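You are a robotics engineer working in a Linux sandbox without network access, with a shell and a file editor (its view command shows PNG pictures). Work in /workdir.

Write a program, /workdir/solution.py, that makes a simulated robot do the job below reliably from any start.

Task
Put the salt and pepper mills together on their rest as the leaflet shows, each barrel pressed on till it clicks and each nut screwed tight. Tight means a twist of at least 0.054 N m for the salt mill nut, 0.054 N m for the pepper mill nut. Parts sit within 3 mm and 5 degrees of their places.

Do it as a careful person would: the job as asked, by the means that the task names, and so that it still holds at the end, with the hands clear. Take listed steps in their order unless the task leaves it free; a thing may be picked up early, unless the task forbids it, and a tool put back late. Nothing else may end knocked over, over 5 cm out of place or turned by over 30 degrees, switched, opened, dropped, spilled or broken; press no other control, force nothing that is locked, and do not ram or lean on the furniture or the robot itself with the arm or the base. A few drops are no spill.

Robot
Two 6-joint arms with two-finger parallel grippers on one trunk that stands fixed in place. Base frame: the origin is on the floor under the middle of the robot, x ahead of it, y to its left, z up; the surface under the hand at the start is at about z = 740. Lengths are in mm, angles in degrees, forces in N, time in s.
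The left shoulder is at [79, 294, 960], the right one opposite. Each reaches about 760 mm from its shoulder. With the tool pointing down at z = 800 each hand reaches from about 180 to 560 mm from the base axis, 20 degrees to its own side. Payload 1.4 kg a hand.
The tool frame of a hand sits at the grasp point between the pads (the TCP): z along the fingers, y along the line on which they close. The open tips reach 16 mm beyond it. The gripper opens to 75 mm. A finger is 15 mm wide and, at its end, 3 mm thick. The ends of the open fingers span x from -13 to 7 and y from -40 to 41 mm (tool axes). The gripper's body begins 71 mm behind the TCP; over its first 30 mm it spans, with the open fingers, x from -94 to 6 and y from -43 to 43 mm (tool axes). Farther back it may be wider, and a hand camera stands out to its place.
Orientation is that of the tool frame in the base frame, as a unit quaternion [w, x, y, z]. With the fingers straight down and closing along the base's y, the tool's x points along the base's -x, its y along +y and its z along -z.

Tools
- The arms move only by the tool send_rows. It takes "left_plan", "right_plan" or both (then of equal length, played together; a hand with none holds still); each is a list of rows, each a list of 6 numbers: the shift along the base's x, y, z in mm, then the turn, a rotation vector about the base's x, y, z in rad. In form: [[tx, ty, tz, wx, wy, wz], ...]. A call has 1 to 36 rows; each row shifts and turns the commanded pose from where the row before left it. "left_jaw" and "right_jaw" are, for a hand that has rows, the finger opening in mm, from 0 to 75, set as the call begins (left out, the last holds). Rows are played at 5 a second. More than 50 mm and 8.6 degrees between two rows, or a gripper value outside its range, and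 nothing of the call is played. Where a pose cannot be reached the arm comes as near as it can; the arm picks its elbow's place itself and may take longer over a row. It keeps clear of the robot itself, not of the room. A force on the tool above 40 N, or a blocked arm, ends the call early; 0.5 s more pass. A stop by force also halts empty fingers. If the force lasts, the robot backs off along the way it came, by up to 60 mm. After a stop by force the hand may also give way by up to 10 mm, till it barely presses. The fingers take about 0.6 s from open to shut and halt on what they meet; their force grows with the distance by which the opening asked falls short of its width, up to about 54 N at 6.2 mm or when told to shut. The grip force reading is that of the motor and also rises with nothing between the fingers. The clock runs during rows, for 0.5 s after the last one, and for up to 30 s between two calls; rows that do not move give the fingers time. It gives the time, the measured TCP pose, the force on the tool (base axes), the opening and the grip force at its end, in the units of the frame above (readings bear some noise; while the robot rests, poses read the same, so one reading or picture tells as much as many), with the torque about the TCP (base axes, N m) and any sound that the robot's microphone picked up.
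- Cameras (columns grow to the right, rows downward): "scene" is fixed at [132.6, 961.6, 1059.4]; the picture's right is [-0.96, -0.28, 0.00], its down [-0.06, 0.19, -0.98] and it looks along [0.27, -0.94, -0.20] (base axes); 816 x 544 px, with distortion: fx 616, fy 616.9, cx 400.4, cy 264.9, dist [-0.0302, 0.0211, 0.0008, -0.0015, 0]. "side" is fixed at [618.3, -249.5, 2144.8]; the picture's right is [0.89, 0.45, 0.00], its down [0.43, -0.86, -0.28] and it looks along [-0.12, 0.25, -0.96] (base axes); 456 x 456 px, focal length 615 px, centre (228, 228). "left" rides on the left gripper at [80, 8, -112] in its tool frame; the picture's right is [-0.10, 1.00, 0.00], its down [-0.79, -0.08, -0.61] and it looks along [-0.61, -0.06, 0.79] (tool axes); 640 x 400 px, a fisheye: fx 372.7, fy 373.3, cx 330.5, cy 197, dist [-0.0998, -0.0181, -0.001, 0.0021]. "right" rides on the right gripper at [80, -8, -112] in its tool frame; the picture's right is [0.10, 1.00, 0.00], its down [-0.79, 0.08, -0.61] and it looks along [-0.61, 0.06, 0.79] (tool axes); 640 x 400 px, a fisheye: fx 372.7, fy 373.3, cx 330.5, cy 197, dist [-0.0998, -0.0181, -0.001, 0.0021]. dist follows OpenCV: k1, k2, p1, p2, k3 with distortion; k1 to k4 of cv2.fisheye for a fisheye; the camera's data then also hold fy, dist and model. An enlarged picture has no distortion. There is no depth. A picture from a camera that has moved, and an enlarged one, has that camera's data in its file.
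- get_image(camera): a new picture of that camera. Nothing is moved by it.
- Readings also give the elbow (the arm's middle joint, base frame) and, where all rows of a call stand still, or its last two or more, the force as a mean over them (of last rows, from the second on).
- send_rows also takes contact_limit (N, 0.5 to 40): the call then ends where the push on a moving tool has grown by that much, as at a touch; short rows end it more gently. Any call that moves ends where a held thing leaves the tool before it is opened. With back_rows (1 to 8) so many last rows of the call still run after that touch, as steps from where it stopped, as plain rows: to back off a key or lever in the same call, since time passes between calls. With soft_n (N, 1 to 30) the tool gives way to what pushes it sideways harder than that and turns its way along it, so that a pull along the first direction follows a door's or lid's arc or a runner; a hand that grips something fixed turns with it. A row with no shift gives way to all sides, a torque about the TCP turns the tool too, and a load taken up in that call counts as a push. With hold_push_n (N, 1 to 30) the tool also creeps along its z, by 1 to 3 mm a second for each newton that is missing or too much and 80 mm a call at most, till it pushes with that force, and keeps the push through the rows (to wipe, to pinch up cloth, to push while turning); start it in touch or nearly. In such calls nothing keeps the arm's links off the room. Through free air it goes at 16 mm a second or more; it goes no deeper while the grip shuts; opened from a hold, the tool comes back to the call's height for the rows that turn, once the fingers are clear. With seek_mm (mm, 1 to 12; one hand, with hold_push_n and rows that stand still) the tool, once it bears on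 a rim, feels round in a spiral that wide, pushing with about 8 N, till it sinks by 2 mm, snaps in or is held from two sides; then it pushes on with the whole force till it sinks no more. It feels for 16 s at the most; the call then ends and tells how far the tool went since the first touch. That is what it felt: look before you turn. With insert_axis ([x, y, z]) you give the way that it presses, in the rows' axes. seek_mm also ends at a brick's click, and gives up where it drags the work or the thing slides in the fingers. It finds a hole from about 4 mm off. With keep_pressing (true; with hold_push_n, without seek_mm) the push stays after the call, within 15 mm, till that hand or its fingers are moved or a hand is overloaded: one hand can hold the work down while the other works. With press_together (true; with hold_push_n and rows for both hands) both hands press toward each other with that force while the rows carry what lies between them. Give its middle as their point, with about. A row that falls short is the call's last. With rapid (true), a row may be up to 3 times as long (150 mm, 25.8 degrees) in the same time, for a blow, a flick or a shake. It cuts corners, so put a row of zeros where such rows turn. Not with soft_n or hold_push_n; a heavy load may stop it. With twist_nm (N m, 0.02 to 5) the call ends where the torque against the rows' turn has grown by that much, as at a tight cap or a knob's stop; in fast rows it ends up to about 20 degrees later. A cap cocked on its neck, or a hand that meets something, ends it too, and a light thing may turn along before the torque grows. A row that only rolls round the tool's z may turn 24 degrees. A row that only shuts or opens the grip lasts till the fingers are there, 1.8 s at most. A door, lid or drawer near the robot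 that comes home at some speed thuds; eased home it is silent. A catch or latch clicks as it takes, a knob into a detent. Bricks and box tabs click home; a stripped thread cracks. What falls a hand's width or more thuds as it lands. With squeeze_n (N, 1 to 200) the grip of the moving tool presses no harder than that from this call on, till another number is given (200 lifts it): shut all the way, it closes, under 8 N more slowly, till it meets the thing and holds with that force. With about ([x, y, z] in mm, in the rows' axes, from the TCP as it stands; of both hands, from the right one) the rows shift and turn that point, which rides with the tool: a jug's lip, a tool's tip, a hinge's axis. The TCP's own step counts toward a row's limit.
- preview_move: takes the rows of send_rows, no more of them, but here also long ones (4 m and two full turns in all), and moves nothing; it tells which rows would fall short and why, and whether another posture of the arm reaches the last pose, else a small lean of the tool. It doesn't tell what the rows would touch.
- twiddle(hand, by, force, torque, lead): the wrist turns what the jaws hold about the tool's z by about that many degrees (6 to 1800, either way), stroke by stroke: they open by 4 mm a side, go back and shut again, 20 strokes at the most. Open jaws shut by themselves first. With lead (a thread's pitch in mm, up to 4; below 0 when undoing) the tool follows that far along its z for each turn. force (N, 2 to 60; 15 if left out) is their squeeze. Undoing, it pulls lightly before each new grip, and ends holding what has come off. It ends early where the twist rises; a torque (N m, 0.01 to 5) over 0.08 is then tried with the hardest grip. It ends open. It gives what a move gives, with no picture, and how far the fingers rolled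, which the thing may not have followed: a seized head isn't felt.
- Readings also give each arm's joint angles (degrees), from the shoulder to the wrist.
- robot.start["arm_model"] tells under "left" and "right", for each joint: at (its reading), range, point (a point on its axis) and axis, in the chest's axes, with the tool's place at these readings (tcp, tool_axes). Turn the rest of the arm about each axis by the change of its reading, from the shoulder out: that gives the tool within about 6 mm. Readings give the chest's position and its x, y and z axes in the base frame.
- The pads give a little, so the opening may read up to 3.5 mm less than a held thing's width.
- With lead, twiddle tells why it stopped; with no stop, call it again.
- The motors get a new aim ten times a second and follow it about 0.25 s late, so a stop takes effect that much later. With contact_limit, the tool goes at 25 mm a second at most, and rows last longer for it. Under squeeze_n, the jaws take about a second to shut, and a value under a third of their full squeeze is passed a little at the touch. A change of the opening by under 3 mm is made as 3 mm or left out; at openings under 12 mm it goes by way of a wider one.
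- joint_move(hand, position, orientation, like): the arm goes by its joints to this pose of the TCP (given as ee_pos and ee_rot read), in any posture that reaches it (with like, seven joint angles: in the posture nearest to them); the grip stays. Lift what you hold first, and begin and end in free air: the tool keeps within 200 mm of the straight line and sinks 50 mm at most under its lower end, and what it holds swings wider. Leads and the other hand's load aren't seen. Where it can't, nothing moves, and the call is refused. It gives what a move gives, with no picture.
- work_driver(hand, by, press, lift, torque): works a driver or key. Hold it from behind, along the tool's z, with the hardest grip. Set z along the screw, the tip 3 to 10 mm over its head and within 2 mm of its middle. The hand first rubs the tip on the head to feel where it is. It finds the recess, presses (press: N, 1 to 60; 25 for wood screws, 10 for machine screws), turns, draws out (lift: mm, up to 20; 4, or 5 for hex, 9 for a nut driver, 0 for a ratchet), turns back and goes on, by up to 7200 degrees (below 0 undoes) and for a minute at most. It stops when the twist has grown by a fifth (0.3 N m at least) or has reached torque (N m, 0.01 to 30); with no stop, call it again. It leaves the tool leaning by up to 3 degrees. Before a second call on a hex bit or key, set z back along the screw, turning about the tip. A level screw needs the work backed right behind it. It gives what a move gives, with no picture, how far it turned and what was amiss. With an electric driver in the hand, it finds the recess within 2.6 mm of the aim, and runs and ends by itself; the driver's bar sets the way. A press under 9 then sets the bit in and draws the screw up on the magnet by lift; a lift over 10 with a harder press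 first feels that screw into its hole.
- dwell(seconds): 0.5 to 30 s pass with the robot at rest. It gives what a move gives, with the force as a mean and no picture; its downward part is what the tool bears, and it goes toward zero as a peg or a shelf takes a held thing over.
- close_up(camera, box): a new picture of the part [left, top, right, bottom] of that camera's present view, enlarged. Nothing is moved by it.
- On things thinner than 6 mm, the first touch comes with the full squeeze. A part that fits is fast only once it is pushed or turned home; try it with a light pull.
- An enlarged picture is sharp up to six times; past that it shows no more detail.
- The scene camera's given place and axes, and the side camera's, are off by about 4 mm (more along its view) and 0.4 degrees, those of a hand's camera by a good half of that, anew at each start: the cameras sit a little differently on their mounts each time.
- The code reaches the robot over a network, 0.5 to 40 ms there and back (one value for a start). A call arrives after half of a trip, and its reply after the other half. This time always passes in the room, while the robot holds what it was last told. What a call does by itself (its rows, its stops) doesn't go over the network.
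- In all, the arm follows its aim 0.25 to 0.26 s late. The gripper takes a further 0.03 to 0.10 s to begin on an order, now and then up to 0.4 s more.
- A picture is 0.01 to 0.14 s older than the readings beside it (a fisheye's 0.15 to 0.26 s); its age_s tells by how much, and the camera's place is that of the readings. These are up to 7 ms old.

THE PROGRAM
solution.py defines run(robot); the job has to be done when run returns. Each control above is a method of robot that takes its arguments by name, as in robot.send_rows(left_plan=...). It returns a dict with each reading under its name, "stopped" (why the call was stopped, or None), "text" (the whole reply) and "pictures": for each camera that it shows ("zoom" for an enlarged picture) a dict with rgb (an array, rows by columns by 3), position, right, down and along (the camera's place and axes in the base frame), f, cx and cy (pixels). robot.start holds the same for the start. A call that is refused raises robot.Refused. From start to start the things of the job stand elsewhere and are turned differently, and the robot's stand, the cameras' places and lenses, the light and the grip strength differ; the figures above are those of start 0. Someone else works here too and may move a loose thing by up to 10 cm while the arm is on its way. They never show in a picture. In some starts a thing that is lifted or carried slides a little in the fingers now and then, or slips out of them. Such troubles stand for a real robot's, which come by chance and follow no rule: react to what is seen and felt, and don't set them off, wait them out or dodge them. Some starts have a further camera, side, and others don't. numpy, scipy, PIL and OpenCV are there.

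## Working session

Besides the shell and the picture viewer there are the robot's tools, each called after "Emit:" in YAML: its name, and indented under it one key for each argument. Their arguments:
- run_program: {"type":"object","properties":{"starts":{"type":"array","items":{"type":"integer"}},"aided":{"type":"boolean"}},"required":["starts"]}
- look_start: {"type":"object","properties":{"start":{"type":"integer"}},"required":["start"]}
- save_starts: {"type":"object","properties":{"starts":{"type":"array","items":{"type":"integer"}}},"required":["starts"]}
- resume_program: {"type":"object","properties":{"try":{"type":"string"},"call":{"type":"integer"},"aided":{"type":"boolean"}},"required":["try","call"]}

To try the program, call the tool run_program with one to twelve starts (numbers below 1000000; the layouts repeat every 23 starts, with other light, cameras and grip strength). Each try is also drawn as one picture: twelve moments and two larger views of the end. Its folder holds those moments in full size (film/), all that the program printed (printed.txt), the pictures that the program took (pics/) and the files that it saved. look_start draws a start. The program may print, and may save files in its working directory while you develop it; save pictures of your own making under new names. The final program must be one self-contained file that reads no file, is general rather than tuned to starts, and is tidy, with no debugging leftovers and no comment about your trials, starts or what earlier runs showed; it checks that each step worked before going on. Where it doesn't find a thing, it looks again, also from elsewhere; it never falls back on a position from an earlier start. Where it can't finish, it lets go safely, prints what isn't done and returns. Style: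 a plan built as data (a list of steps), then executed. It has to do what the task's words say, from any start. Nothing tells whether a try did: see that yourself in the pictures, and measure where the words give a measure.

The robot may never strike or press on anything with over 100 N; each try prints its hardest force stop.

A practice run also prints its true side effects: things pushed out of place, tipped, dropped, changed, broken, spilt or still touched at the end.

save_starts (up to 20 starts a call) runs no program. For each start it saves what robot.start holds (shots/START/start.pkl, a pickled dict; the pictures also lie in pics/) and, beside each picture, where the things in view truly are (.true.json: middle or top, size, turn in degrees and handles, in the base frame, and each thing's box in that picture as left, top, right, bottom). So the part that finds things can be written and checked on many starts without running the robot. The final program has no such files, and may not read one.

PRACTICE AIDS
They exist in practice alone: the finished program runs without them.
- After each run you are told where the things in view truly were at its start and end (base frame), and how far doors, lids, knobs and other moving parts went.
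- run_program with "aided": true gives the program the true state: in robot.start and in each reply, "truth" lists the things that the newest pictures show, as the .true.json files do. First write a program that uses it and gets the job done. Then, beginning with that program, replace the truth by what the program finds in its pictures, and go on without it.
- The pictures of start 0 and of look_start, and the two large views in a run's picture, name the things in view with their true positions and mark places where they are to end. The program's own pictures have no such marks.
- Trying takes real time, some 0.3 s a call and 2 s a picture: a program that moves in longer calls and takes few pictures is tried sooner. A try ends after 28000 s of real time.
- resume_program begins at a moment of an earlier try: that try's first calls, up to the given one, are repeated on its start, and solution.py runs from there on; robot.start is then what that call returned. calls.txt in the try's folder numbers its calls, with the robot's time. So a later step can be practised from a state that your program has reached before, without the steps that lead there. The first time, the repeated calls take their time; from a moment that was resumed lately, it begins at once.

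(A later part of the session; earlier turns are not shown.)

```bash
cd /workdir; cat m/g_planner.py
```

```text
from f_scene import *


# ---------------------------------------------------------------- choosing grasps, places and paths

# Grasps by the lean of the hand and its bearing. The last leans hold the part with the very tips, to reach farther.
USUAL_LEANS, FAR_LEANS = np.r_[-150:151:6, 45:64:6], np.r_[45:61:1.5]
PITCHES, BEARINGS = np.meshgrid(np.r_[USUAL_LEANS, FAR_LEANS] * DEG, np.arange(36) * 10 * DEG, indexing='ij')
SHALLOW = np.repeat([0, 3.5], [len(USUAL_LEANS), len(FAR_LEANS)])[:, None]
GRASPS = tool_turn(BEARINGS, PITCHES) @ shift(*-GRIP_POINT) @ shift(z=-SHALLOW)
TURNS = spin(2, BEARINGS[0])
BODY_HULLS = [PALM_HULL, Hull(box_corners((-75, -30, -190), (-13, 30, -101))), Hull(box_corners((-20, -14, -136), (72, 14, -114)))]
CAMERA_CORNERS = box_corners((-13, -13, -23), (13, 13, 2))
LINK_BALLS = ((2, (0, 0, 0), 45), (2, (-60, 0, 60), 34), (2, (-60, 0, 130), 32), (2, (-60, 0, 190), 30),
              (3, (0, 0, 0), 38), (3, (-55, 0, 74), 40), (3, (0, 0, 74), 38))
SHELF_FRONT, SHELF_TOP, UPPER_ARM_RADIUS = 174, 900, 54
DETOUR = 7.0
WISHED_STOPS = ((330, 0), (450, 0), (560, 0), (330, 200), (330, -200), (470, 230), (470, -230))
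BEARINGS_LYING = (-90, -45, 0, 45, 90)
BARREL_GRIP, SIDE_GRIP, BACK_OFF = 79, 12, 55

# A place for a part: its pose, the motions that the hand also makes there, the things that the fingers
# may come close to, and what the rest of the way costs for each of the TURNS of the part.
Place = namedtuple('Place', 'pose motions beside onward')


def grasps(kind):
    """The poses of a hand that holds the part, in the part's axes."""
    return shift(z=np.where(np.abs(PITCHES) < 91 * DEG, *PARTS[kind].grips)) @ GRASPS


def short_of(value, wanted, scale):
    return (np.maximum(wanted - value, 0) / scale) ** 2


def cheapest(turned_costs, place):
    return (turned_costs + place.onward[:, None, None, None]).min(0)


def skins(things):
    return np.concatenate([np.empty((0, 3))] + [carry(thing.pose, thing.shape.skin) for thing in things])


def link_balls(arm, q):
    frames = links(arm.side, q)
    return [(carry(arm.hand.stand() @ frames[k], np.array([centre], float)), radius) for k, centre, radius in LINK_BALLS]


def hand_corners(arm, opening):
    """The corners of the fingers, and those of the rest of the hand."""
    finger = np.concatenate([hull.corners for hull in FINGER_HULLS]) + [0, opening / 2, 0]
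    body = [hull.corners for hull in BODY_HULLS] + [carry(arm.camera.local, CAMERA_CORNERS)]
    return np.r_[finger, finger * [1, -1, 1]], np.concatenate(body)


def wires(hulls, step):
    """Points on the lines between the corners of each hull, one for each cell of this size."""
    lines = [polyline(ends, step / 3).points for corners in hulls for ends in itertools.combinations(corners, 2)]
    points = np.concatenate([*hulls, *lines])
    return points[np.unique(np.round(points / step), axis=0, return_index=True)[1]]


FINGER_WIRES = wires([hull.corners * [1, sign, 1] + [0, 30 * sign, 0] for hull in FINGER_HULLS for sign in (1, -1)], 14)
BODY_WIRES = wires([hull.corners + 10 * np.sign(hull.corners - hull.corners.mean(0)) for hull in BODY_HULLS], 20)
BALL = unit(np.delete(grid(*[[-1, 0, 1]] * 3), 13, axis=0))


def gaps(arm, T, q, opening, points, off_fingers=True):
    """For each pose, the least distance from the arm to the points; off_fingers marks those that count for the fingers."""
    local = carry(inverse(T), points)
    near = ((local - [-10, 0, -85]) ** 2).sum(-1) < 150 ** 2
    X = local[near]
    beside = np.c_[X[:, 0], np.abs(X[:, 1]) - opening / 2, X[:, 2]]
    to_fingers = np.where(np.broadcast_to(off_fingers, near.shape)[near], np.minimum(*(hull.distance(beside) for hull in FINGER_HULLS)), 99)
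    to_body = [hull.distance(X) for hull in BODY_HULLS + [Hull(carry(arm.camera.local, CAMERA_CORNERS))]]
    gap = np.full(near.shape, 50.0)
    gap[near] = np.min([to_fingers] + to_body, axis=0)
    gap, high = gap.min(1, initial=50), points[points[:, 2] > TABLE + 45]
    for centres, radius in link_balls(arm, q):
        gap = np.minimum(gap, cdist(centres[:, 0], high).min(1, initial=999) - radius)
    return gap


def own_gaps(arm, q, corners):
    """For each set of joint angles, the least distance from the hand's corners to the trunk's shelf and to the upper arm."""
    frames = links(arm.side, q)
    x, _, z = np.moveaxis(carry(frames[-1], corners), -1, 0)
    from_shoulder = carry(inverse(frames[1]) @ frames[-1], corners)
    to_arm = np.linalg.norm(from_shoulder - np.clip(from_shoulder, 0, UPPER_ARM * UP), axis=-1) - UPPER_ARM_RADIUS
    return np.minimum(np.maximum(x - SHELF_FRONT, z - SHELF_TOP), to_arm).min(1)


class Planner:
    def __init__(self, scene, arms):
        self.scene, self.arms = scene, arms
        self.floor, self.span = 920.0, (-450.0, 450.0)
        self.strangers = np.empty((0, 3))
        self.latest, self.shunned = [], []

    def shun_latest(self):
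        """Makes postures like that of the latest route's end dearer, since they led to trouble."""
        self.shunned += self.latest

    def take_stock(self):
        """Opens the space over the table once all parts are found, and notes what else stands there."""
        known, busy = skins(self.scene.things), self.scene.busy
        busy[cdist(TABLE_CELLS[:, :2], known[:, :2]).min(1) < 28] = 0
        cells = TABLE_CELLS[np.isfinite(busy) & (busy > BARE) & (TABLE_CELLS[:, :2] % 20 == 0).all(1)]
        self.strangers = np.concatenate([cells + height * UP for height in (20, 60)])
        self.floor, self.span = TABLE, (min(-450, known[:, 1].min() - 70), max(450, known[:, 1].max() + 70))

    def obstacles(self, arm, now=False):
        """The things, and points on the other arm: where it is now, or else where it will be."""
        other, points = arm.other, []
        for T in [other.hand.pose] if now else other.stations:
            points += [carry(T, np.r_[FINGER_WIRES, BODY_WIRES, carry(other.camera.local, CAMERA_CORNERS)])]
            points += [centre + radius * BALL for centre, radius in link_balls(other, other.hand.readings_for(T)[0])]
        return [thing for thing in self.scene.things if thing is not arm.held], np.concatenate(points)

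    def clearance(self, arm, T, q, opening, beside=(), absent=(), now=False):
        """For each pose, the least distance to any thing, the table, the robot or the limits of the free space."""
        things, other_arm = self.obstacles(arm, now)
        far = np.r_[skins(thing for thing in things if thing not in [*beside, *absent]), other_arm]
        points = np.r_[far, skins(thing for thing in things if thing in beside and thing not in absent)]
        gap = gaps(arm, T, q, opening, points, np.arange(len(points)) < len(far))
        fingers, body = hand_corners(arm, opening)
        _, y, z = np.moveaxis(np.concatenate([carry(T, fingers) + 7 * UP, carry(T, body)], 1), -1, 0)
        limits = np.min([z - self.floor, y - self.span[0], self.span[1] - y], axis=(0, 2))
        return np.min([gap, limits, own_gaps(arm, q, np.r_[fingers, body])], axis=0)

    def room(self, arm, T, opening, absent=()):
        return self.clearance(arm, T[None], arm.hand.readings_for(T[None])[0], opening, absent=absent)[0]

    def roomiest(self, arm, T, width, absent=()):
        """The opening that keeps the fingers farthest both from a part of this width and from all else."""
        openings = np.minimum(width + np.array([14, 22, 30]), 75)
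        return min(openings, key=lambda opening: np.exp((width - opening) / 8) + np.exp(-self.room(arm, T, opening, absent) / 4))

    def strain(self, arm, T, opening, beside=(), absent=(), sight=None):
        """A cost for each pose of the hand, infinite where it cannot go; sight is a point that it should see."""
        q, room = arm.hand.readings_for(T)
        cost = np.full(len(T), np.inf)
        able = np.flatnonzero((room > 2 * DEG) & (carry(T, np.concatenate(hand_corners(arm, opening)))[..., 2].min(1) > self.floor - 5))
        if not len(able):
            return cost
        gap = self.clearance(arm, T[able], q[able], opening, beside, absent)
        able, gap = able[gap > 1.5], gap[gap > 1.5]
        T, q = T[able], q[able]
        cost[able] = short_of(room[able], 12 * DEG, 5 * DEG) + short_of(gap, 16, 4.5) + (q[:, 5] / 2.2) ** 2 + (q[:, 4] - np.pi / 2) ** 2
        cost[able] += 2 * (gaps(arm, T, q, opening, self.strangers, False) < 8)
        for posture in (posture for other, posture in self.shunned if other is arm):
            cost[able] += 4 * np.exp(-((q - posture) ** 2).sum(1) / (28 * DEG) ** 2)
        if sight is not None:
            things, other_arm = self.obstacles(arm)
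            points = np.r_[skins(thing for thing in things if thing not in [*beside, *absent]), other_arm]
            eyes = (T @ arm.camera.local)[:, :3, 3]
            for part in (0.2, 0.4, 0.55, 0.7, 0.82):
                cost[able] += 1.4 * (cdist(eyes + part * (sight - eyes), points).min(1, initial=99) < 15)
        return cost

    def strain_at(self, arm, part, place, T):
        """The cost of each pose of a hand that takes the part from the place or brings it there."""
        opening = min(75, PARTS[part.kind].width + 14)
        cost = self.strain(arm, T, opening, [part, *place.beside], [part], carry(place.pose, part.shape.centre[None])[0])
        for motion in place.motions:
            able = np.isfinite(cost)
            cost[able] = np.maximum(cost[able], self.strain(arm, motion @ T[able], opening, [part, *place.beside], [part]))
        return cost + ((np.arccos(np.clip(-T[:, 2, 2], -1, 1)) - 20 * DEG) / (35 * DEG)) ** 2

    def grasp_costs(self, part, place):
        """The cost of each grasp by each arm, with the part at the place."""
        T = (place.pose @ grasps(part.kind)).reshape(-1, 4, 4)
        costs = np.full((2, len(T)), np.inf)
        sound = np.isfinite(self.grasp_faults(part)).ravel()
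        costs[:, sound] = [self.strain_at(arm, part, place, T[sound]) for arm in self.arms]
        return costs.reshape(2, *PITCHES.shape)

    @staticmethod
    def grasp_faults(part):
        """The cost of each grasp as such: the part has to stay off the palm and in sight, and its lugs or corners off the pads."""
        held = inverse(grasps(part.kind)[:, 0])
        gap = np.min([hull.distance(carry(held, part.shape.skin)).min(1) for hull in BODY_HULLS], axis=0)
        bottom = held[:, :3, 3] - camera_mount('left')[:3, 3]
        cost = np.where(gap > 5, short_of(np.arctan2(-bottom[:, 0], bottom[:, 2]), 14 * DEG, 4 * DEG), np.inf)[:, None] + 2 * SHALLOW + 0 * BEARINGS
        if part.kind == 'ring':
            aside = np.abs(wrap(BEARINGS, np.pi))
            cost = cost + np.where(aside < 45 * DEG, (aside / (35 * DEG)) ** 2, 2 * DETOUR)
        return cost + (part.kind == 'shaft') * (wrap(BEARINGS, np.pi / 2) / (17 * DEG)) ** 2

    def free_places(self, part, poses=None):
        """Places on the bare table where the part can be set down on its way: in these poses, or else upright or lying."""
        others = skins(thing for thing in self.scene.things if thing is not part)
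        taken, shape, places = cKDTree(np.r_[others, TABLE_CELLS[self.scene.busy > BARE]][:, :2]), part.shape, []
        if poses is None:
            lying_down = part.kind in ('shaft', 'barrel') or tilt(part.pose) > 25 * DEG
            poses = [spin(2, bearing * DEG) @ T for T in shape.restings if lying_down and abs(T[2, 2]) < 0.1 for bearing in BEARINGS_LYING]
            poses += shape.restings[:part.kind != 'shaft']
        for T in poses:
            spine = carry(T, np.linspace(0, shape.height, 5)[:, None] * UP)
            room = taken.query((TABLE_CELLS[:, None] + spine)[..., :2])[0].min(1) - shape.radius
            for wish in WISHED_STOPS if room.max() > 16 else []:
                merit = np.where(room > 16, 1.5 * np.minimum(room, 55) - np.linalg.norm(TABLE_CELLS[:, :2] - wish, axis=1), -np.inf)
                places.append(Place(shift(*TABLE_CELLS[merit.argmax()]) @ T, [shift(z=HOVER)], [], np.zeros(len(TURNS))))
        return places

    def turned_costs(self, part, place):
        """The cost of each grasp by each arm, for each of the TURNS of the part at the place."""
        costs = self.grasp_costs(part, place).astype(np.float32)
        return np.stack([np.roll(costs, -k, axis=-1) for k in range(len(TURNS))])

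    def detours(self, part, goal):
        """The stops where the part may be taken anew, and for each grasp what the way on from it then costs."""
        faults, stops = self.grasp_faults(part), self.free_places(part)
        onward, tables = cheapest(self.turned_costs(part, goal), goal), [self.turned_costs(part, stop) for stop in stops]
        for _ in range(3):
            stops = [stop._replace(onward=(costs + faults + onward).min((1, 2, 3)) + DETOUR) for stop, costs in zip(stops, tables)]
            onward = np.min([onward] + [cheapest(costs, stop) for stop, costs in zip(stops, tables)], axis=0)
        return stops, onward

    def plan(self, part, origin, goal):
        """The arm and the grasp for the next leg of the part's way to the goal."""
        first = self.grasp_costs(part, origin) + self.grasp_faults(part)
        total = first + cheapest(self.turned_costs(part, goal), goal)
        if total.min() > DETOUR + 5:
            total = first + self.detours(part, goal)[1]
        if not np.isfinite(total.min()):
            raise Trouble(f'no way is found to bring the {part.kind} to its place')
        which, *grasp = np.unravel_index(total.argmin(), total.shape)
        note('plan', part, self.arms[which], grasp, first[which][tuple(grasp)], total.min())
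        return self.arms[which], grasps(part.kind)[tuple(grasp)]

    def best_turn(self, arm, place):
        """The least cost of going on by way of the place with the part as it sits in the hand, and its pose there."""
        part = arm.held
        poses = place.pose @ TURNS @ spin(2, -part.key)
        costs, able = place.onward.astype(float), np.isfinite(place.onward)
        if able.any():
            costs[able] += self.strain_at(arm, part, place, poses[able] @ inverse(part.local))
        return costs.min(), place, poses[costs.argmin()]

    def choose_place(self, arm, goal):
        """Where the held part goes next, to the goal or to a stop, and its pose there."""
        options = [self.best_turn(arm, goal)]
        if options[0][0] > DETOUR + 5:
            options += [self.best_turn(arm, stop) for stop in self.detours(arm.held, goal)[0]]
        cost, place, T = min(options, key=lambda option: option[0])
        note('place', cost, place is goal, T[:3, 3])
        if not np.isfinite(cost):
            raise Trouble(f'the {arm.held.kind} cannot be brought anywhere as it is held')
        return place, T

    def presser(self, barrel, upright, beside):
        """The arm and the grasp, by the barrel's top, that give way least when they push it down.

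        The pads hold it upright only along the line on which they close, so that should be the way it leans.
        """
        options = shift(z=BARREL_GRIP) @ tool_turn(*grid(BEARINGS[0], np.arange(-6, 55, 6) * DEG).T)
        unheld = np.cross((upright @ options)[:, :3, 1], barrel.pose[:3, 2])[:, 2]
        best = (np.inf, None, None)
        for arm in self.arms:
            places = (upright, barrel.pose, shift(z=HOVER) @ barrel.pose)
            costs = np.max([self.strain(arm, T @ options, 75, beside, sight=barrel.centre) for T in places], axis=0)
            for k in np.flatnonzero(np.isfinite(costs)):
                give = (rises(arm.side, arm.hand.readings_for(upright @ options[k])[0], GRIP_POINT) ** 2 / STIFFNESS).sum()
                best = min(best, (costs[k] + 3 * give + (unheld[k] / (2 * DEG)) ** 2, arm, options[k]), key=lambda option: option[0])
        if best[1] is None:
            raise Trouble('no hand reaches the top of the barrel')
        return best[1:]

    def stroke(self, arm, nut, beside, longest):
        """The merit, the first pose and the angle of the longest easy stroke in which the arm turns the nut clockwise."""
        place = Place(shift(*nut.pose[:3, 3]), [shift(z=25)], beside, None)
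        usable = np.isfinite(self.grasp_faults(nut)[:, 0]) & (np.abs(PITCHES[:, 0] - 15 * DEG) < 40 * DEG) & (SHALLOW[:, 0] == 0)
        T = place.pose @ grasps('nut')[usable]
        costs = self.strain_at(arm, nut, place, T.reshape(-1, 4, 4)).reshape(T.shape[:2]) + self.grasp_faults(nut)[usable]
        steps = np.arange(round(longest / (10 * DEG)) + 1)
        merits = (steps[:, None, None] - 2 * np.maximum.accumulate([np.roll(costs, k, axis=-1) for k in steps]))[3:]
        count, *grasp = np.unravel_index(merits.argmax(), merits.shape)
        return merits.max(), T[tuple(grasp)], (count + 3) * 10 * DEG

    def side_grips(self, arm, head, beside):
        """The easiest poses, with their costs, in which the arm holds the head from the side."""
        yaws, pitches = np.meshgrid(BEARINGS[0, ::2], np.arange(60, 103, 6) * DEG, indexing='ij')
        T = shift(*head.pose[:3, 3] + SIDE_GRIP * UP) @ tool_turn(yaws, pitches) @ shift(*-GRIP_POINT)
        costs = np.maximum(*(self.strain(arm, T.reshape(-1, 4, 4) @ shift(z=-back), 75, beside) for back in (0, BACK_OFF)))
        costs = costs.reshape(yaws.shape) + ((pitches - 92 * DEG) / (18 * DEG)) ** 2
        return [(costs[k].min(), T[k, costs[k].argmin()]) for k in np.argsort(costs.min(1))[:6]]

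    def side_views(self, arm, nut, _):
        """Poses, with their costs, from which the arm sees the nut from the side."""
        bearing = np.arctan2(*(nut.centre - shoulder(arm.side))[1::-1])
        return [self.vantage(arm, nut.pose[:3, 3], 310, bearing + aside * DEG, 50 * DEG) for aside in (-35, 0, 35)]

    def two_hands(self, stations, part, nut, beside, longest):
        """The arm that helps, with its pose, and the arm that turns the nut, with its first pose and its stroke.

        stations gives the poses in which an arm can help at the part.
        """
        options = []
        for helper, turner in (self.arms, self.arms[::-1]):
            for cost, station in stations(helper, part, beside):
                if np.isfinite(cost):
                    with helper.stationed([station]):
                        merit, T, angle = self.stroke(turner, nut, beside, longest)
                    options.append((merit - 2 * cost, helper, station, turner, T, angle))
        merit, *choice = max(options, key=lambda option: option[0], default=[-np.inf])
        if not np.isfinite(merit):
            raise Hopeless('the hands cannot work at the nut together')
        note('stroke', choice, merit)
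        return choice

    def vantage(self, arm, point, distance, yaw, pitch, across=None):
        """The cost and the pose of a hand whose camera sees the point from about this distance and direction.

        With across, another camera's line of sight, it looks across that line rather than along the yaw.
        """
        options = grid(np.arange(-125, 126, 12.5) * DEG, np.arange(-18, 55, 8) * DEG, distance + np.array([0, 50, 110, 180]))
        ahead = arm.camera.local[:3, 3] + options[:, 2:] * [-np.sin(23 * DEG), 0, np.cos(23 * DEG)]
        T = shift(*point) @ tool_turn(options[:, 0], options[:, 1]) @ shift(*-ahead.T)
        cost = (((options - [yaw, pitch, distance]) / [25 * DEG if across is None else np.pi, 15 * DEG, 70]) ** 2).sum(1)
        if across is not None:
            cost += (unit(point - (T @ arm.camera.local)[:, :3, 3]) @ unit(across) / 0.35) ** 2
        cost += self.strain(arm, T, 75, sight=point)
        able = np.isfinite(cost)
        if able.any():
            cost[able] += short_of(self.clearance(arm, T[able], arm.hand.readings_for(T[able])[0], 75), 30 if across is None else 48, 8)
        return cost.min(), T[cost.argmin()]

    @staticmethod
    def way_up(arm, T, level, back):
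        """Joint angles that draw the hand back along its fingers and raise it to the level, drawing in and leaning no more than it must."""
        q, room = arm.hand.readings_for(T @ shift(z=-back))
        T, corners = (T @ shift(z=-back), [q]) if back and room > 0 else (T, [])
        inward = unit((shoulder(arm.side) - T[:3, 3]) * [1, 1, 0])
        options = grid(np.arange(-40, 241, 20.0), np.arange(0, 51, 10) * DEG)
        options = options[np.argsort(np.abs(options[:, 0]) + 150 * options[:, 1])]
        poses = shift(*(T[:3, 3] + options[:, :1] * inward).T)
        poses[:, :3, :3] = Rotation.from_rotvec(options[:, 1:] * np.cross(UP, inward)).as_matrix() @ T[:3, :3]
        for rise in np.linspace(0, level - T[2, 3], max(0, int((level - T[2, 3]) / 45) + 2))[1:] if level > T[2, 3] else []:
            q, room = arm.hand.readings_for(shift(z=rise) @ poses)
            corners.append(q[(room > 4 * DEG).argmax()])
        return corners

    def route(self, arm, goal, opening):
        """Joint angles along a path to the goal that keeps well clear of everything, and the pace that is safe at each."""
        options, self.latest = [], [(arm, arm.hand.readings_for(goal)[0])]
        things, other_arm = self.obstacles(arm, now=True)
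        for level, back in [(830, 0), (890, 0), *itertools.product((0, 945, 1000, 1055), (0, 30, 100))]:
            corners = [*self.way_up(arm, arm.hand.pose, level, back), *self.way_up(arm, goal, level, back)[::-1], arm.joints(goal)]
            along, angles_at = joint_path(arm.side, np.array([arm.hand.q, *corners]))
            marks = crowded_ends(along[-1], int(along[-1] / 9) + 12)
            q = angles_at(marks)
            first, last = arm.hand.bend(q[0]), arm.hand.bend(q[-1])
            T = arm.hand.stand() @ forward(arm.side, q + first + np.outer(marks / marks[-1], last - first))
            gap = self.clearance(arm, T, q, opening, now=True)
            if arm.held:
                held, shape = T @ arm.held.local, arm.held.shape
                gap = np.minimum(gap, shape.distance(carry(inverse(held), np.r_[skins(things), other_arm])).min(1))
                gap = np.minimum(gap, carry(held, shape.skin)[..., 2].min(1) - TABLE)
            if gap.min() > min(3, gap[0] - 2.5, gap[-1] - 2.5):
                straying = 3 + 0.03 * np.minimum(np.minimum(marks, marks[::-1]), 150)
                risk = sum(60 * zone.max() for zone in np.array_split(np.exp(-gap / straying), 5))
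                crossing = (gaps(arm, T, q, opening, self.strangers) < 20).mean()
                options.append((along[-1] / 350 + risk + 8 * crossing, q[1:], np.clip(0.7 * gap, 5, 32)))
        if not options:
            raise NoPath(f'no free path is found for the {arm.side} arm')
        return min(options, key=lambda option: option[0])[1:]
```

```bash
cd /workdir; sed -n 1,380p m/h_job.py
```

```text
from g_planner import *


# ---------------------------------------------------------------- the work

SURVEY = [(x, y, pitch) for y, order in ((120, 1), (370, -1))
          for x, pitch in ((280, -10), (390, 2), (470, 15), (500, 28))[::order]]
LOOK_ABOVE = 22
LAG, TOUCH = 3.5, 3.0
ON_FLATS = 6.6
FIRST_STROKE, NUT_JAW, OVER_NUT = 90 * DEG, 42, 22
TIGHT, SURE_TWIST = 54, 130
ATTEMPTS = 14


def first_stroke(centre):
    """The motions of the hand in the stroke that starts a nut on its thread."""
    return swung(centre, -FIRST_STROKE * np.array([1, 2, 3]) / 3)


class Mill:
    def __init__(self, name, x):
        self.name, self.recess = name, shift(x, 9.5, 13)
        self.parts, self.presses = {}, 0
        self.clicked = self.latched = self.snug = self.tight = False


class Job:
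    def __init__(self, robot):
        belief, self.troubles = Belief(), (Trouble, robot.Refused, np.linalg.LinAlgError)
        self.arms = [Arm(robot, belief, side) for side in ('right', 'left')]
        self.arms[0].other, self.arms[1].other = self.arms[::-1]
        self.scene = Scene(belief, self.arms)
        self.planner = Planner(self.scene, self.arms)
        self.mills = {'salt': Mill('salt', -50), 'pepper': Mill('pepper', 50)}
        self.calibrated = self.looked_over = False

    @property
    def rest(self):
        return next(thing for thing in self.scene.things + self.scene.lost if thing.kind == 'rest')

    # -- getting about

    def travel(self, arm, T, jaw=None):
        """Goes to the pose once the other arm is out of the way."""
        if not arm.other.parked and not arm.other.held:
            try:
                self.park(arm.other)
            except NoPath:
                self.park(arm)
                self.park(arm.other)
        self.go(arm, T, jaw)

    def go(self, arm, T, jaw=None):
        """Goes to the pose. The fingers are set as it leaves or, if they have no room there, as it arrives."""
        jaw = None if jaw == arm.jaw else jaw
        late = jaw is not None and min(self.planner.room(arm, arm.hand.pose, opening) for opening in (jaw, arm.opening)) < 10
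        corners, paces = self.planner.route(arm, T, arm.opening if late or jaw is None else jaw)
        arm.drop_trim()
        arm.move(corners, paces, 0 if late else 2, jaw=None if late else jaw)
        if late:
            arm.hold(3, jaw=jaw)
        arm.rebase(0.5)

    def park(self, arm):
        self.go(arm, parking(arm.side))
        arm.parked = True

    # -- finding the things

    def sees(self, arm, thing):
        """Looks at a thing, and farther round if it is not just where it is believed to be."""
        if self.scene.look([arm], thing) != [GONE]:
            return True
        around = np.concatenate([thing.corners + 25 * step for step in np.r_[np.eye(3), -np.eye(3)]])
        return self.scene.look([arm], thing, frame=around, doubt=3) == [THERE]

    def see(self, arm, thing):
        """Looks at a thing that has to be there. If it is gone, it or what it stands in is lost."""
        if self.sees(arm, thing):
            return
        if thing is not arm.held:
            carried_off = isinstance(thing.parent, Thing) and thing.parent.kind == 'holder' and not self.sees(arm, thing.parent)
            self.lose(thing.parent if carried_off else thing)
        raise Trouble(f'the {thing.kind} is not where it should be')

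    def lose(self, thing):
        self.unseat(thing)
        self.scene.lose(thing)

    def survey_poses(self):
        views = []
        for arm, (x, y, pitch) in itertools.product(self.arms, SURVEY):
            back, lean = grid([0, 15, 30], [0, 4, 8, 12]).T
            poses = shift(x - back, -y * SIDES[arm.side], 970) @ tool_turn(0, (pitch + lean) * DEG)
            views.append((arm, poses[arm.reaches(poses).argmax()]))
        return views

    def view_of(self, point, distance, aside=0.0):
        """The arm and its pose that see the point best, from this far aside of straight on."""
        options = []
        for arm in self.arms:
            bearing = np.arctan2(*(point - shoulder(arm.side))[1::-1])
            cost, T = self.planner.vantage(arm, point, distance, bearing + aside, 15 * DEG)
            options.append((cost + arm.parked, arm, T))
        return min(options, key=lambda option: option[0])[1:]

    def views_round(self, place):
        """Views of the table that begin with the place and then spread from it."""
        place = np.r_[place[:2], TABLE]
        spots = grid([300, 480, 660], np.arange(-440, 441, 220), [TABLE])
        yield self.view_of(place, 340)
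        yield self.view_of(place, 340, 50 * DEG * np.sign(place[1]))
        for aside in (0, -45 * DEG):
            for spot in sorted(spots, key=lambda spot: np.linalg.norm(spot - place)):
                yield self.view_of(spot, 360, aside * np.sign(spot[1] + 1))

    def seek(self, thing):
        """Finds a lost thing again: in the mill over which it was lost, or else on the table."""
        last = thing.centre
        for mill in self.mills.values():
            if thing.kind in PARTS and thing.kind not in mill.parts and self.on_mill(mill, last):
                self.scene.add(thing.kind, None, thing.pose, thing.doubt, thing.doubt)
                self.seat(mill, thing)
                arm, T = self.view_of(thing.centre, 200)
                self.travel(arm, T, 75)
                if self.sees(arm, thing) and max(thing.supports, default=0) > 0.5:
                    return
                self.lose(thing)
        restings = [(thing.kind, resting) for resting in thing.shape.restings]
        for count, (arm, T) in enumerate(self.views_round(last)):
            self.travel(arm, T, 75)
            self.scene.scan(arm, restings, 0.55 if count < 17 else 0.42)
            if thing not in self.scene.lost:
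                thing.doubt = thing.doubt + thing.shape.round * spread(3, 3, 3, 4, 4, 0)
                return
        raise Hopeless(f'the {thing.kind} cannot be found again')

    def has_rest(self):
        return bool(self.scene.of_kind('rest'))

    def find_rest(self):
        for arm in self.arms:
            self.go(arm, shift(300, -300 * SIDES[arm.side], 980) @ tool_turn(0, 0), 75)
            self.scene.see_fingers(arm)
        near_first = sorted(self.survey_poses(), key=lambda view: (abs(view[1][1, 3]), abs(view[1][0, 3] - 380) // 60))
        for arm, T in itertools.chain(near_first, self.views_round(np.array([450, 0]))):
            self.travel(arm, T)
            self.scene.scan(arm, [('rest', np.eye(4))], 0.6)
            if self.has_rest():
                return
        raise Hopeless('the rest is not found')

    def calibrate(self):
        """Each hand looks at the rest from three sides, which shows how its arm truly stands."""
        for arm in sorted(self.arms, key=lambda arm: arm.parked):
            bearing = np.arctan2(*(self.rest.centre - shoulder(arm.side))[1::-1])
            for yaw, pitch in ((-35, 20), (0, 0), (35, 20)):
                self.travel(arm, self.planner.vantage(arm, self.rest.centre, 330, bearing + yaw * DEG, pitch * DEG)[1])
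                self.see(arm, self.rest)
            self.scene.see_fingers(arm)
        self.calibrated = True

    def missing(self):
        """The kinds of which too few are known beyond doubt."""
        return [kind for kind, count in COUNTS.items()
                if sum(max(thing.supports, default=0) > (kind != 'shaft') * 0.55 for thing in self.scene.of_kind(kind)) < count]

    def find_parts(self):
        for arm, T in sorted(self.survey_poses(), key=lambda view: view[0].parked):
            self.travel(arm, T)
            self.scene.scan(arm, USUAL_RESTINGS)
        for arm, T in itertools.islice(self.views_round(np.array([450, 0])), 2, None):
            if not self.missing():
                break
            self.travel(arm, T)
            self.scene.scan(arm, [(kind, resting) for kind in self.missing() for resting in SHAPES[kind].restings])
        note('things', self)
        for kind, count in COUNTS.items():
            found = sorted(self.scene.of_kind(kind), key=lambda thing: -np.mean(thing.supports or [0]))
            if len(found) < count:
                raise Hopeless(f'a {kind} is not found')
            self.scene.decoys += found[count:]
        self.scene.things = [thing for thing in self.scene.things if thing not in self.scene.decoys]
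        self.planner.take_stock()
        self.scene.sorting = False

    def choose_part(self, mill, kind):
        """The part of this kind that belongs to the mill: the paler one is the salt mill's."""
        pair = sorted(self.scene.of_kind(kind), key=lambda thing: thing.tone)
        free = [thing for thing in pair if all(thing is not other.parts.get(kind) for other in self.mills.values())]
        return mill.parts.get(kind) or free[-1 if mill.name == 'salt' else 0]

    # -- taking and setting down

    def come_down_on(self, arm, part, grasp):
        """Puts the open fingers round the part; False if that has to be planned anew."""
        planned = part.keyed_pose @ grasp
        width = max(PARTS[part.kind].width, 52 * (part.kind == 'barrel'))
        self.travel(arm, shift(z=HOVER) @ planned, self.planner.roomiest(arm, planned, width, [part]))
        self.see(arm, part)
        turn = heading(inverse(part.pose) @ planned @ inverse(grasp))
        if part.kind in ('ring', 'shaft'):
            turn += wrap(part.key - turn, part.shape.key_period)
        grasp = spin(2, turn) @ grasp
        change = step_between(planned, part.pose @ grasp)
        if np.linalg.norm(change[:3]) > 6 or np.linalg.norm(change[3:]) > 10 * DEG:
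            return False
        arm.glide(shift(z=14) @ part.pose @ grasp)
        arm.rebase()
        self.see(arm, part)
        arm.glide(shift(z=3) @ part.pose @ grasp, 6)
        arm.rebase()
        arm.play([arm.joints(part.pose @ grasp)])
        arm.settle(part.pose @ grasp)
        return True

    def grip(self, arm, part):
        """Takes the part; False if the fingers have met the corners of a standing shaft, and have to come anew."""
        arm.shut(32)
        note('grip', arm, part)
        if not arm.has(part):
            self.lose(part)
            raise Trouble(f'the {part.kind} is not between the fingers')
        if part.kind == 'shaft' and arm.opening < ON_FLATS:
            part.feel_key(arm.hand.pose[:3, 1])
        elif part.kind == 'shaft' and tilt(part.pose) < 25 * DEG and not part.key_felt:
            part.feel_key((spin(2, np.pi / 4) @ arm.hand.pose)[:3, 1])
            self.let_go(arm)
            return False
        self.unseat(part)
        part.hang_on(arm.hand)
        at_pads = inverse(part.local) @ shift(*GRIP_POINT)
        part.loosen(turned(at_pads, spread(0.5, 3, 0.3, 2, 0.7, 0.7)))
        for along in (-8, 8):
            part.confine(arm.hand, (at_pads[2, 3] + along) * UP, 1, 0, 0.15)
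        part.doubt = turned(at_pads, spread(2.5, 0.3, 2.5, 1, 5, 1)) + spread(0, 0, 14 * (part.kind == 'shaft'), 0, 0, 0)
        arm.held = part
        return True

    def lift(self, arm):
        """Raises the held part straight up, till it is clear of what it stood in or on."""
        part = arm.held
        own, others = skins([part]), skins(thing for thing in self.scene.things if thing is not part)
        under = others[cdist(others[:, :2], np.r_[own, [part.centre]][:, :2]).min(1) < 10]
        clear = max(under[:, 2].max(initial=0) + 14, TABLE + 28)
        for _ in range(5):
            rise = clear - skins([part])[:, 2].min()
            if rise < 2:
                return
            T = shift(z=rise + 3) @ arm.hand.pose
            if arm.reaches(T):
                arm.glide(T, 8)
            else:
                arm.move(self.planner.way_up(arm, arm.hand.pose, T[2, 3], 0), 8)
            arm.rebase()
        raise Trouble(f'the {part.kind} does not come up')

    def let_go(self, arm):
        arm.relax()
        arm.open(self.planner.roomiest(arm, arm.hand.pose, arm.opening))
        arm.held = None

    @staticmethod
    def back_off(arm, height):
        """Raises the open hand by the height, or by as much of it as it reaches."""
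        poses = shift(z=height * np.array([1, 0.7, 0.4])) @ arm.hand.pose
        for T in poses[arm.reaches(poses)][:1]:
            arm.glide(T, 10)

    def lower(self, arm, pose_at, entry, bottom):
        """Lowers the held part, steering it until it is at the entry; True if it meets something above the bottom.

        pose_at(height) is the part's way. It is counted in heights above the place where the part belongs.
        Where the part stays behind, the hand pushes rather than asks for more, since a soft arm would stray sideways.
        """
        part, pauses, push = arm.held, 0, 0.0
        height = asked = self.height(part, pose_at)
        while height > bottom:
            off = np.linalg.norm((part.pose[:3, 3] - pose_at(height)[:3, 3])[:2])
            far = entry - height > 16 and asked - max(bottom, 0) > 20 and not push
            if push:
                asked = height - LAG
            elif height > entry + 0.5 and off > np.interp(height - entry, (4, 10, 12), (1.1, 2.5, 99)) and pauses < 6:
                pauses += 1
            else:
                asked = max(bottom, 0) + 10 if far else min(asked, height + 1) - (2.5 if height < entry + 9 else 5)
            if far:
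                arm.glide(pose_at(asked) @ inverse(part.local), contact_limit=9)
            else:
                arm.play([arm.joints(pose_at(asked) @ inverse(part.local), push, part.local[:3, 3])])
            before, height = height, self.height(part, pose_at)
            note('lower', arm, asked, pose_at(asked) @ inverse(part.local), push)
            if push >= TOUCH and before - height < 1:
                return True
            if height - asked > LAG - bool(push) and before - height < 1:
                push += 1
            else:
                if (height > entry + 0.5 or far) and not push:
                    arm.rebase(0.6, arm.joints(pose_at(height) @ inverse(part.local)))
                push = 0.0
        return False

    @staticmethod
    def height(part, pose_at):
        return part.pose[2, 3] - pose_at(0)[2, 3]

    def wiggle(self, arm, pose_at, twist):
        """Rubs the held part round on what it has met, turning it to and fro; True if it sinks."""
        part = arm.held
        start = self.height(part, pose_at)
        for size in (0.4, 0.7, 1):
            turns = np.linspace(0, 4 * np.pi, 17)[1:]
            path = [shift(*(5.5 * size * np.array([np.cos(a), np.sin(a)]))) @ pose_at(start - 2) @ spin(2, size * twist * np.sin(a / 2))
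                    for a in turns]
            arm.play([arm.joints(T @ inverse(part.local), 1.5, part.local[:3, 3]) for T in [*path, pose_at(start - 2)]])
            note('wiggle', arm, start, self.height(part, pose_at))
            if self.height(part, pose_at) < start - 2:
                return True
        return False

    def set_down(self, arm, T):
        part = arm.held
        self.travel(arm, shift(z=HOVER) @ T @ inverse(part.local))
        self.sees(arm, part)
        arm.glide(shift(z=12) @ T @ inverse(part.local))
        arm.rebase()
        self.lower(arm, lambda height: shift(z=height) @ T, 5, -1)
        self.let_go(arm)
        T = self.scene.laid(part.kind, part.pose)
        part.reset(None, T, lying(T, 2, 2))
        part.doubt = lying(T, 8, 6)
        if tilt(T) > 0.1:
            part.forget_key()
        self.back_off(arm, HOVER)
        self.see(arm, part)

    def put_aside(self, arm):
        """Sets the held part down at the free place that is easiest to reach; if need be, just as it is held."""
        part = arm.held
        self.lift(arm)
        as_held = shift(*-part.centre[:2], -skins([part])[:, 2].min()) @ part.keyed_pose
        for poses in (None, [as_held]):
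            options = [self.planner.best_turn(arm, stop) for stop in self.planner.free_places(part, poses)]
            cost, *choice = min(options, key=lambda option: option[0], default=[np.inf])
            if np.isfinite(cost):
                return self.set_down(arm, choice[1])
        raise Trouble(f'no place is found to set the {part.kind} down')

    def empty_hands(self, but=None):
        for arm in self.arms:
            if arm.held not in (None, but):
                self.put_aside(arm)

    # -- building the mills

    def seat_pose(self, mill, kind):
        """Where the part belongs, turned as its key asks."""
        guide = {'ring': 'foot', 'head': 'shaft'}.get(kind)
        T = self.rest.pose @ mill.recess @ shift(z=PARTS[kind].seat)
        return shift(*T[:3, 3]) @ spin(2, heading(mill.parts[guide].keyed_pose) if guide else 0.0)

    def on_mill(self, mill, point):
        return np.linalg.norm((point - self.seat_pose(mill, 'foot')[:3, 3])[:2]) < 40

    def standing(self, mill):
        return [self.rest, *mill.parts.values()]

    @staticmethod
    def approach(kind):
        """The height above its seat at which the part is brought over the mill."""
        return LOOK_ABOVE + {'foot': RECESS, 'shaft': SHAPES['foot'].height}.get(kind, SHAFT_TIP) - PARTS[kind].seat

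    def goal(self, mill, kind):
        handling, T = PARTS[kind], self.seat_pose(mill, kind)
        onward = np.zeros(len(TURNS))
        motions = shift(z=np.array([0.5, 1]) * (self.approach(kind) + 10 - handling.slides))
        if kind in ('ring', 'head'):
            onward[np.abs(wrap(BEARINGS[0], SHAPES[kind].key_period)) > 0.01] = np.inf
        if kind == 'foot':
```

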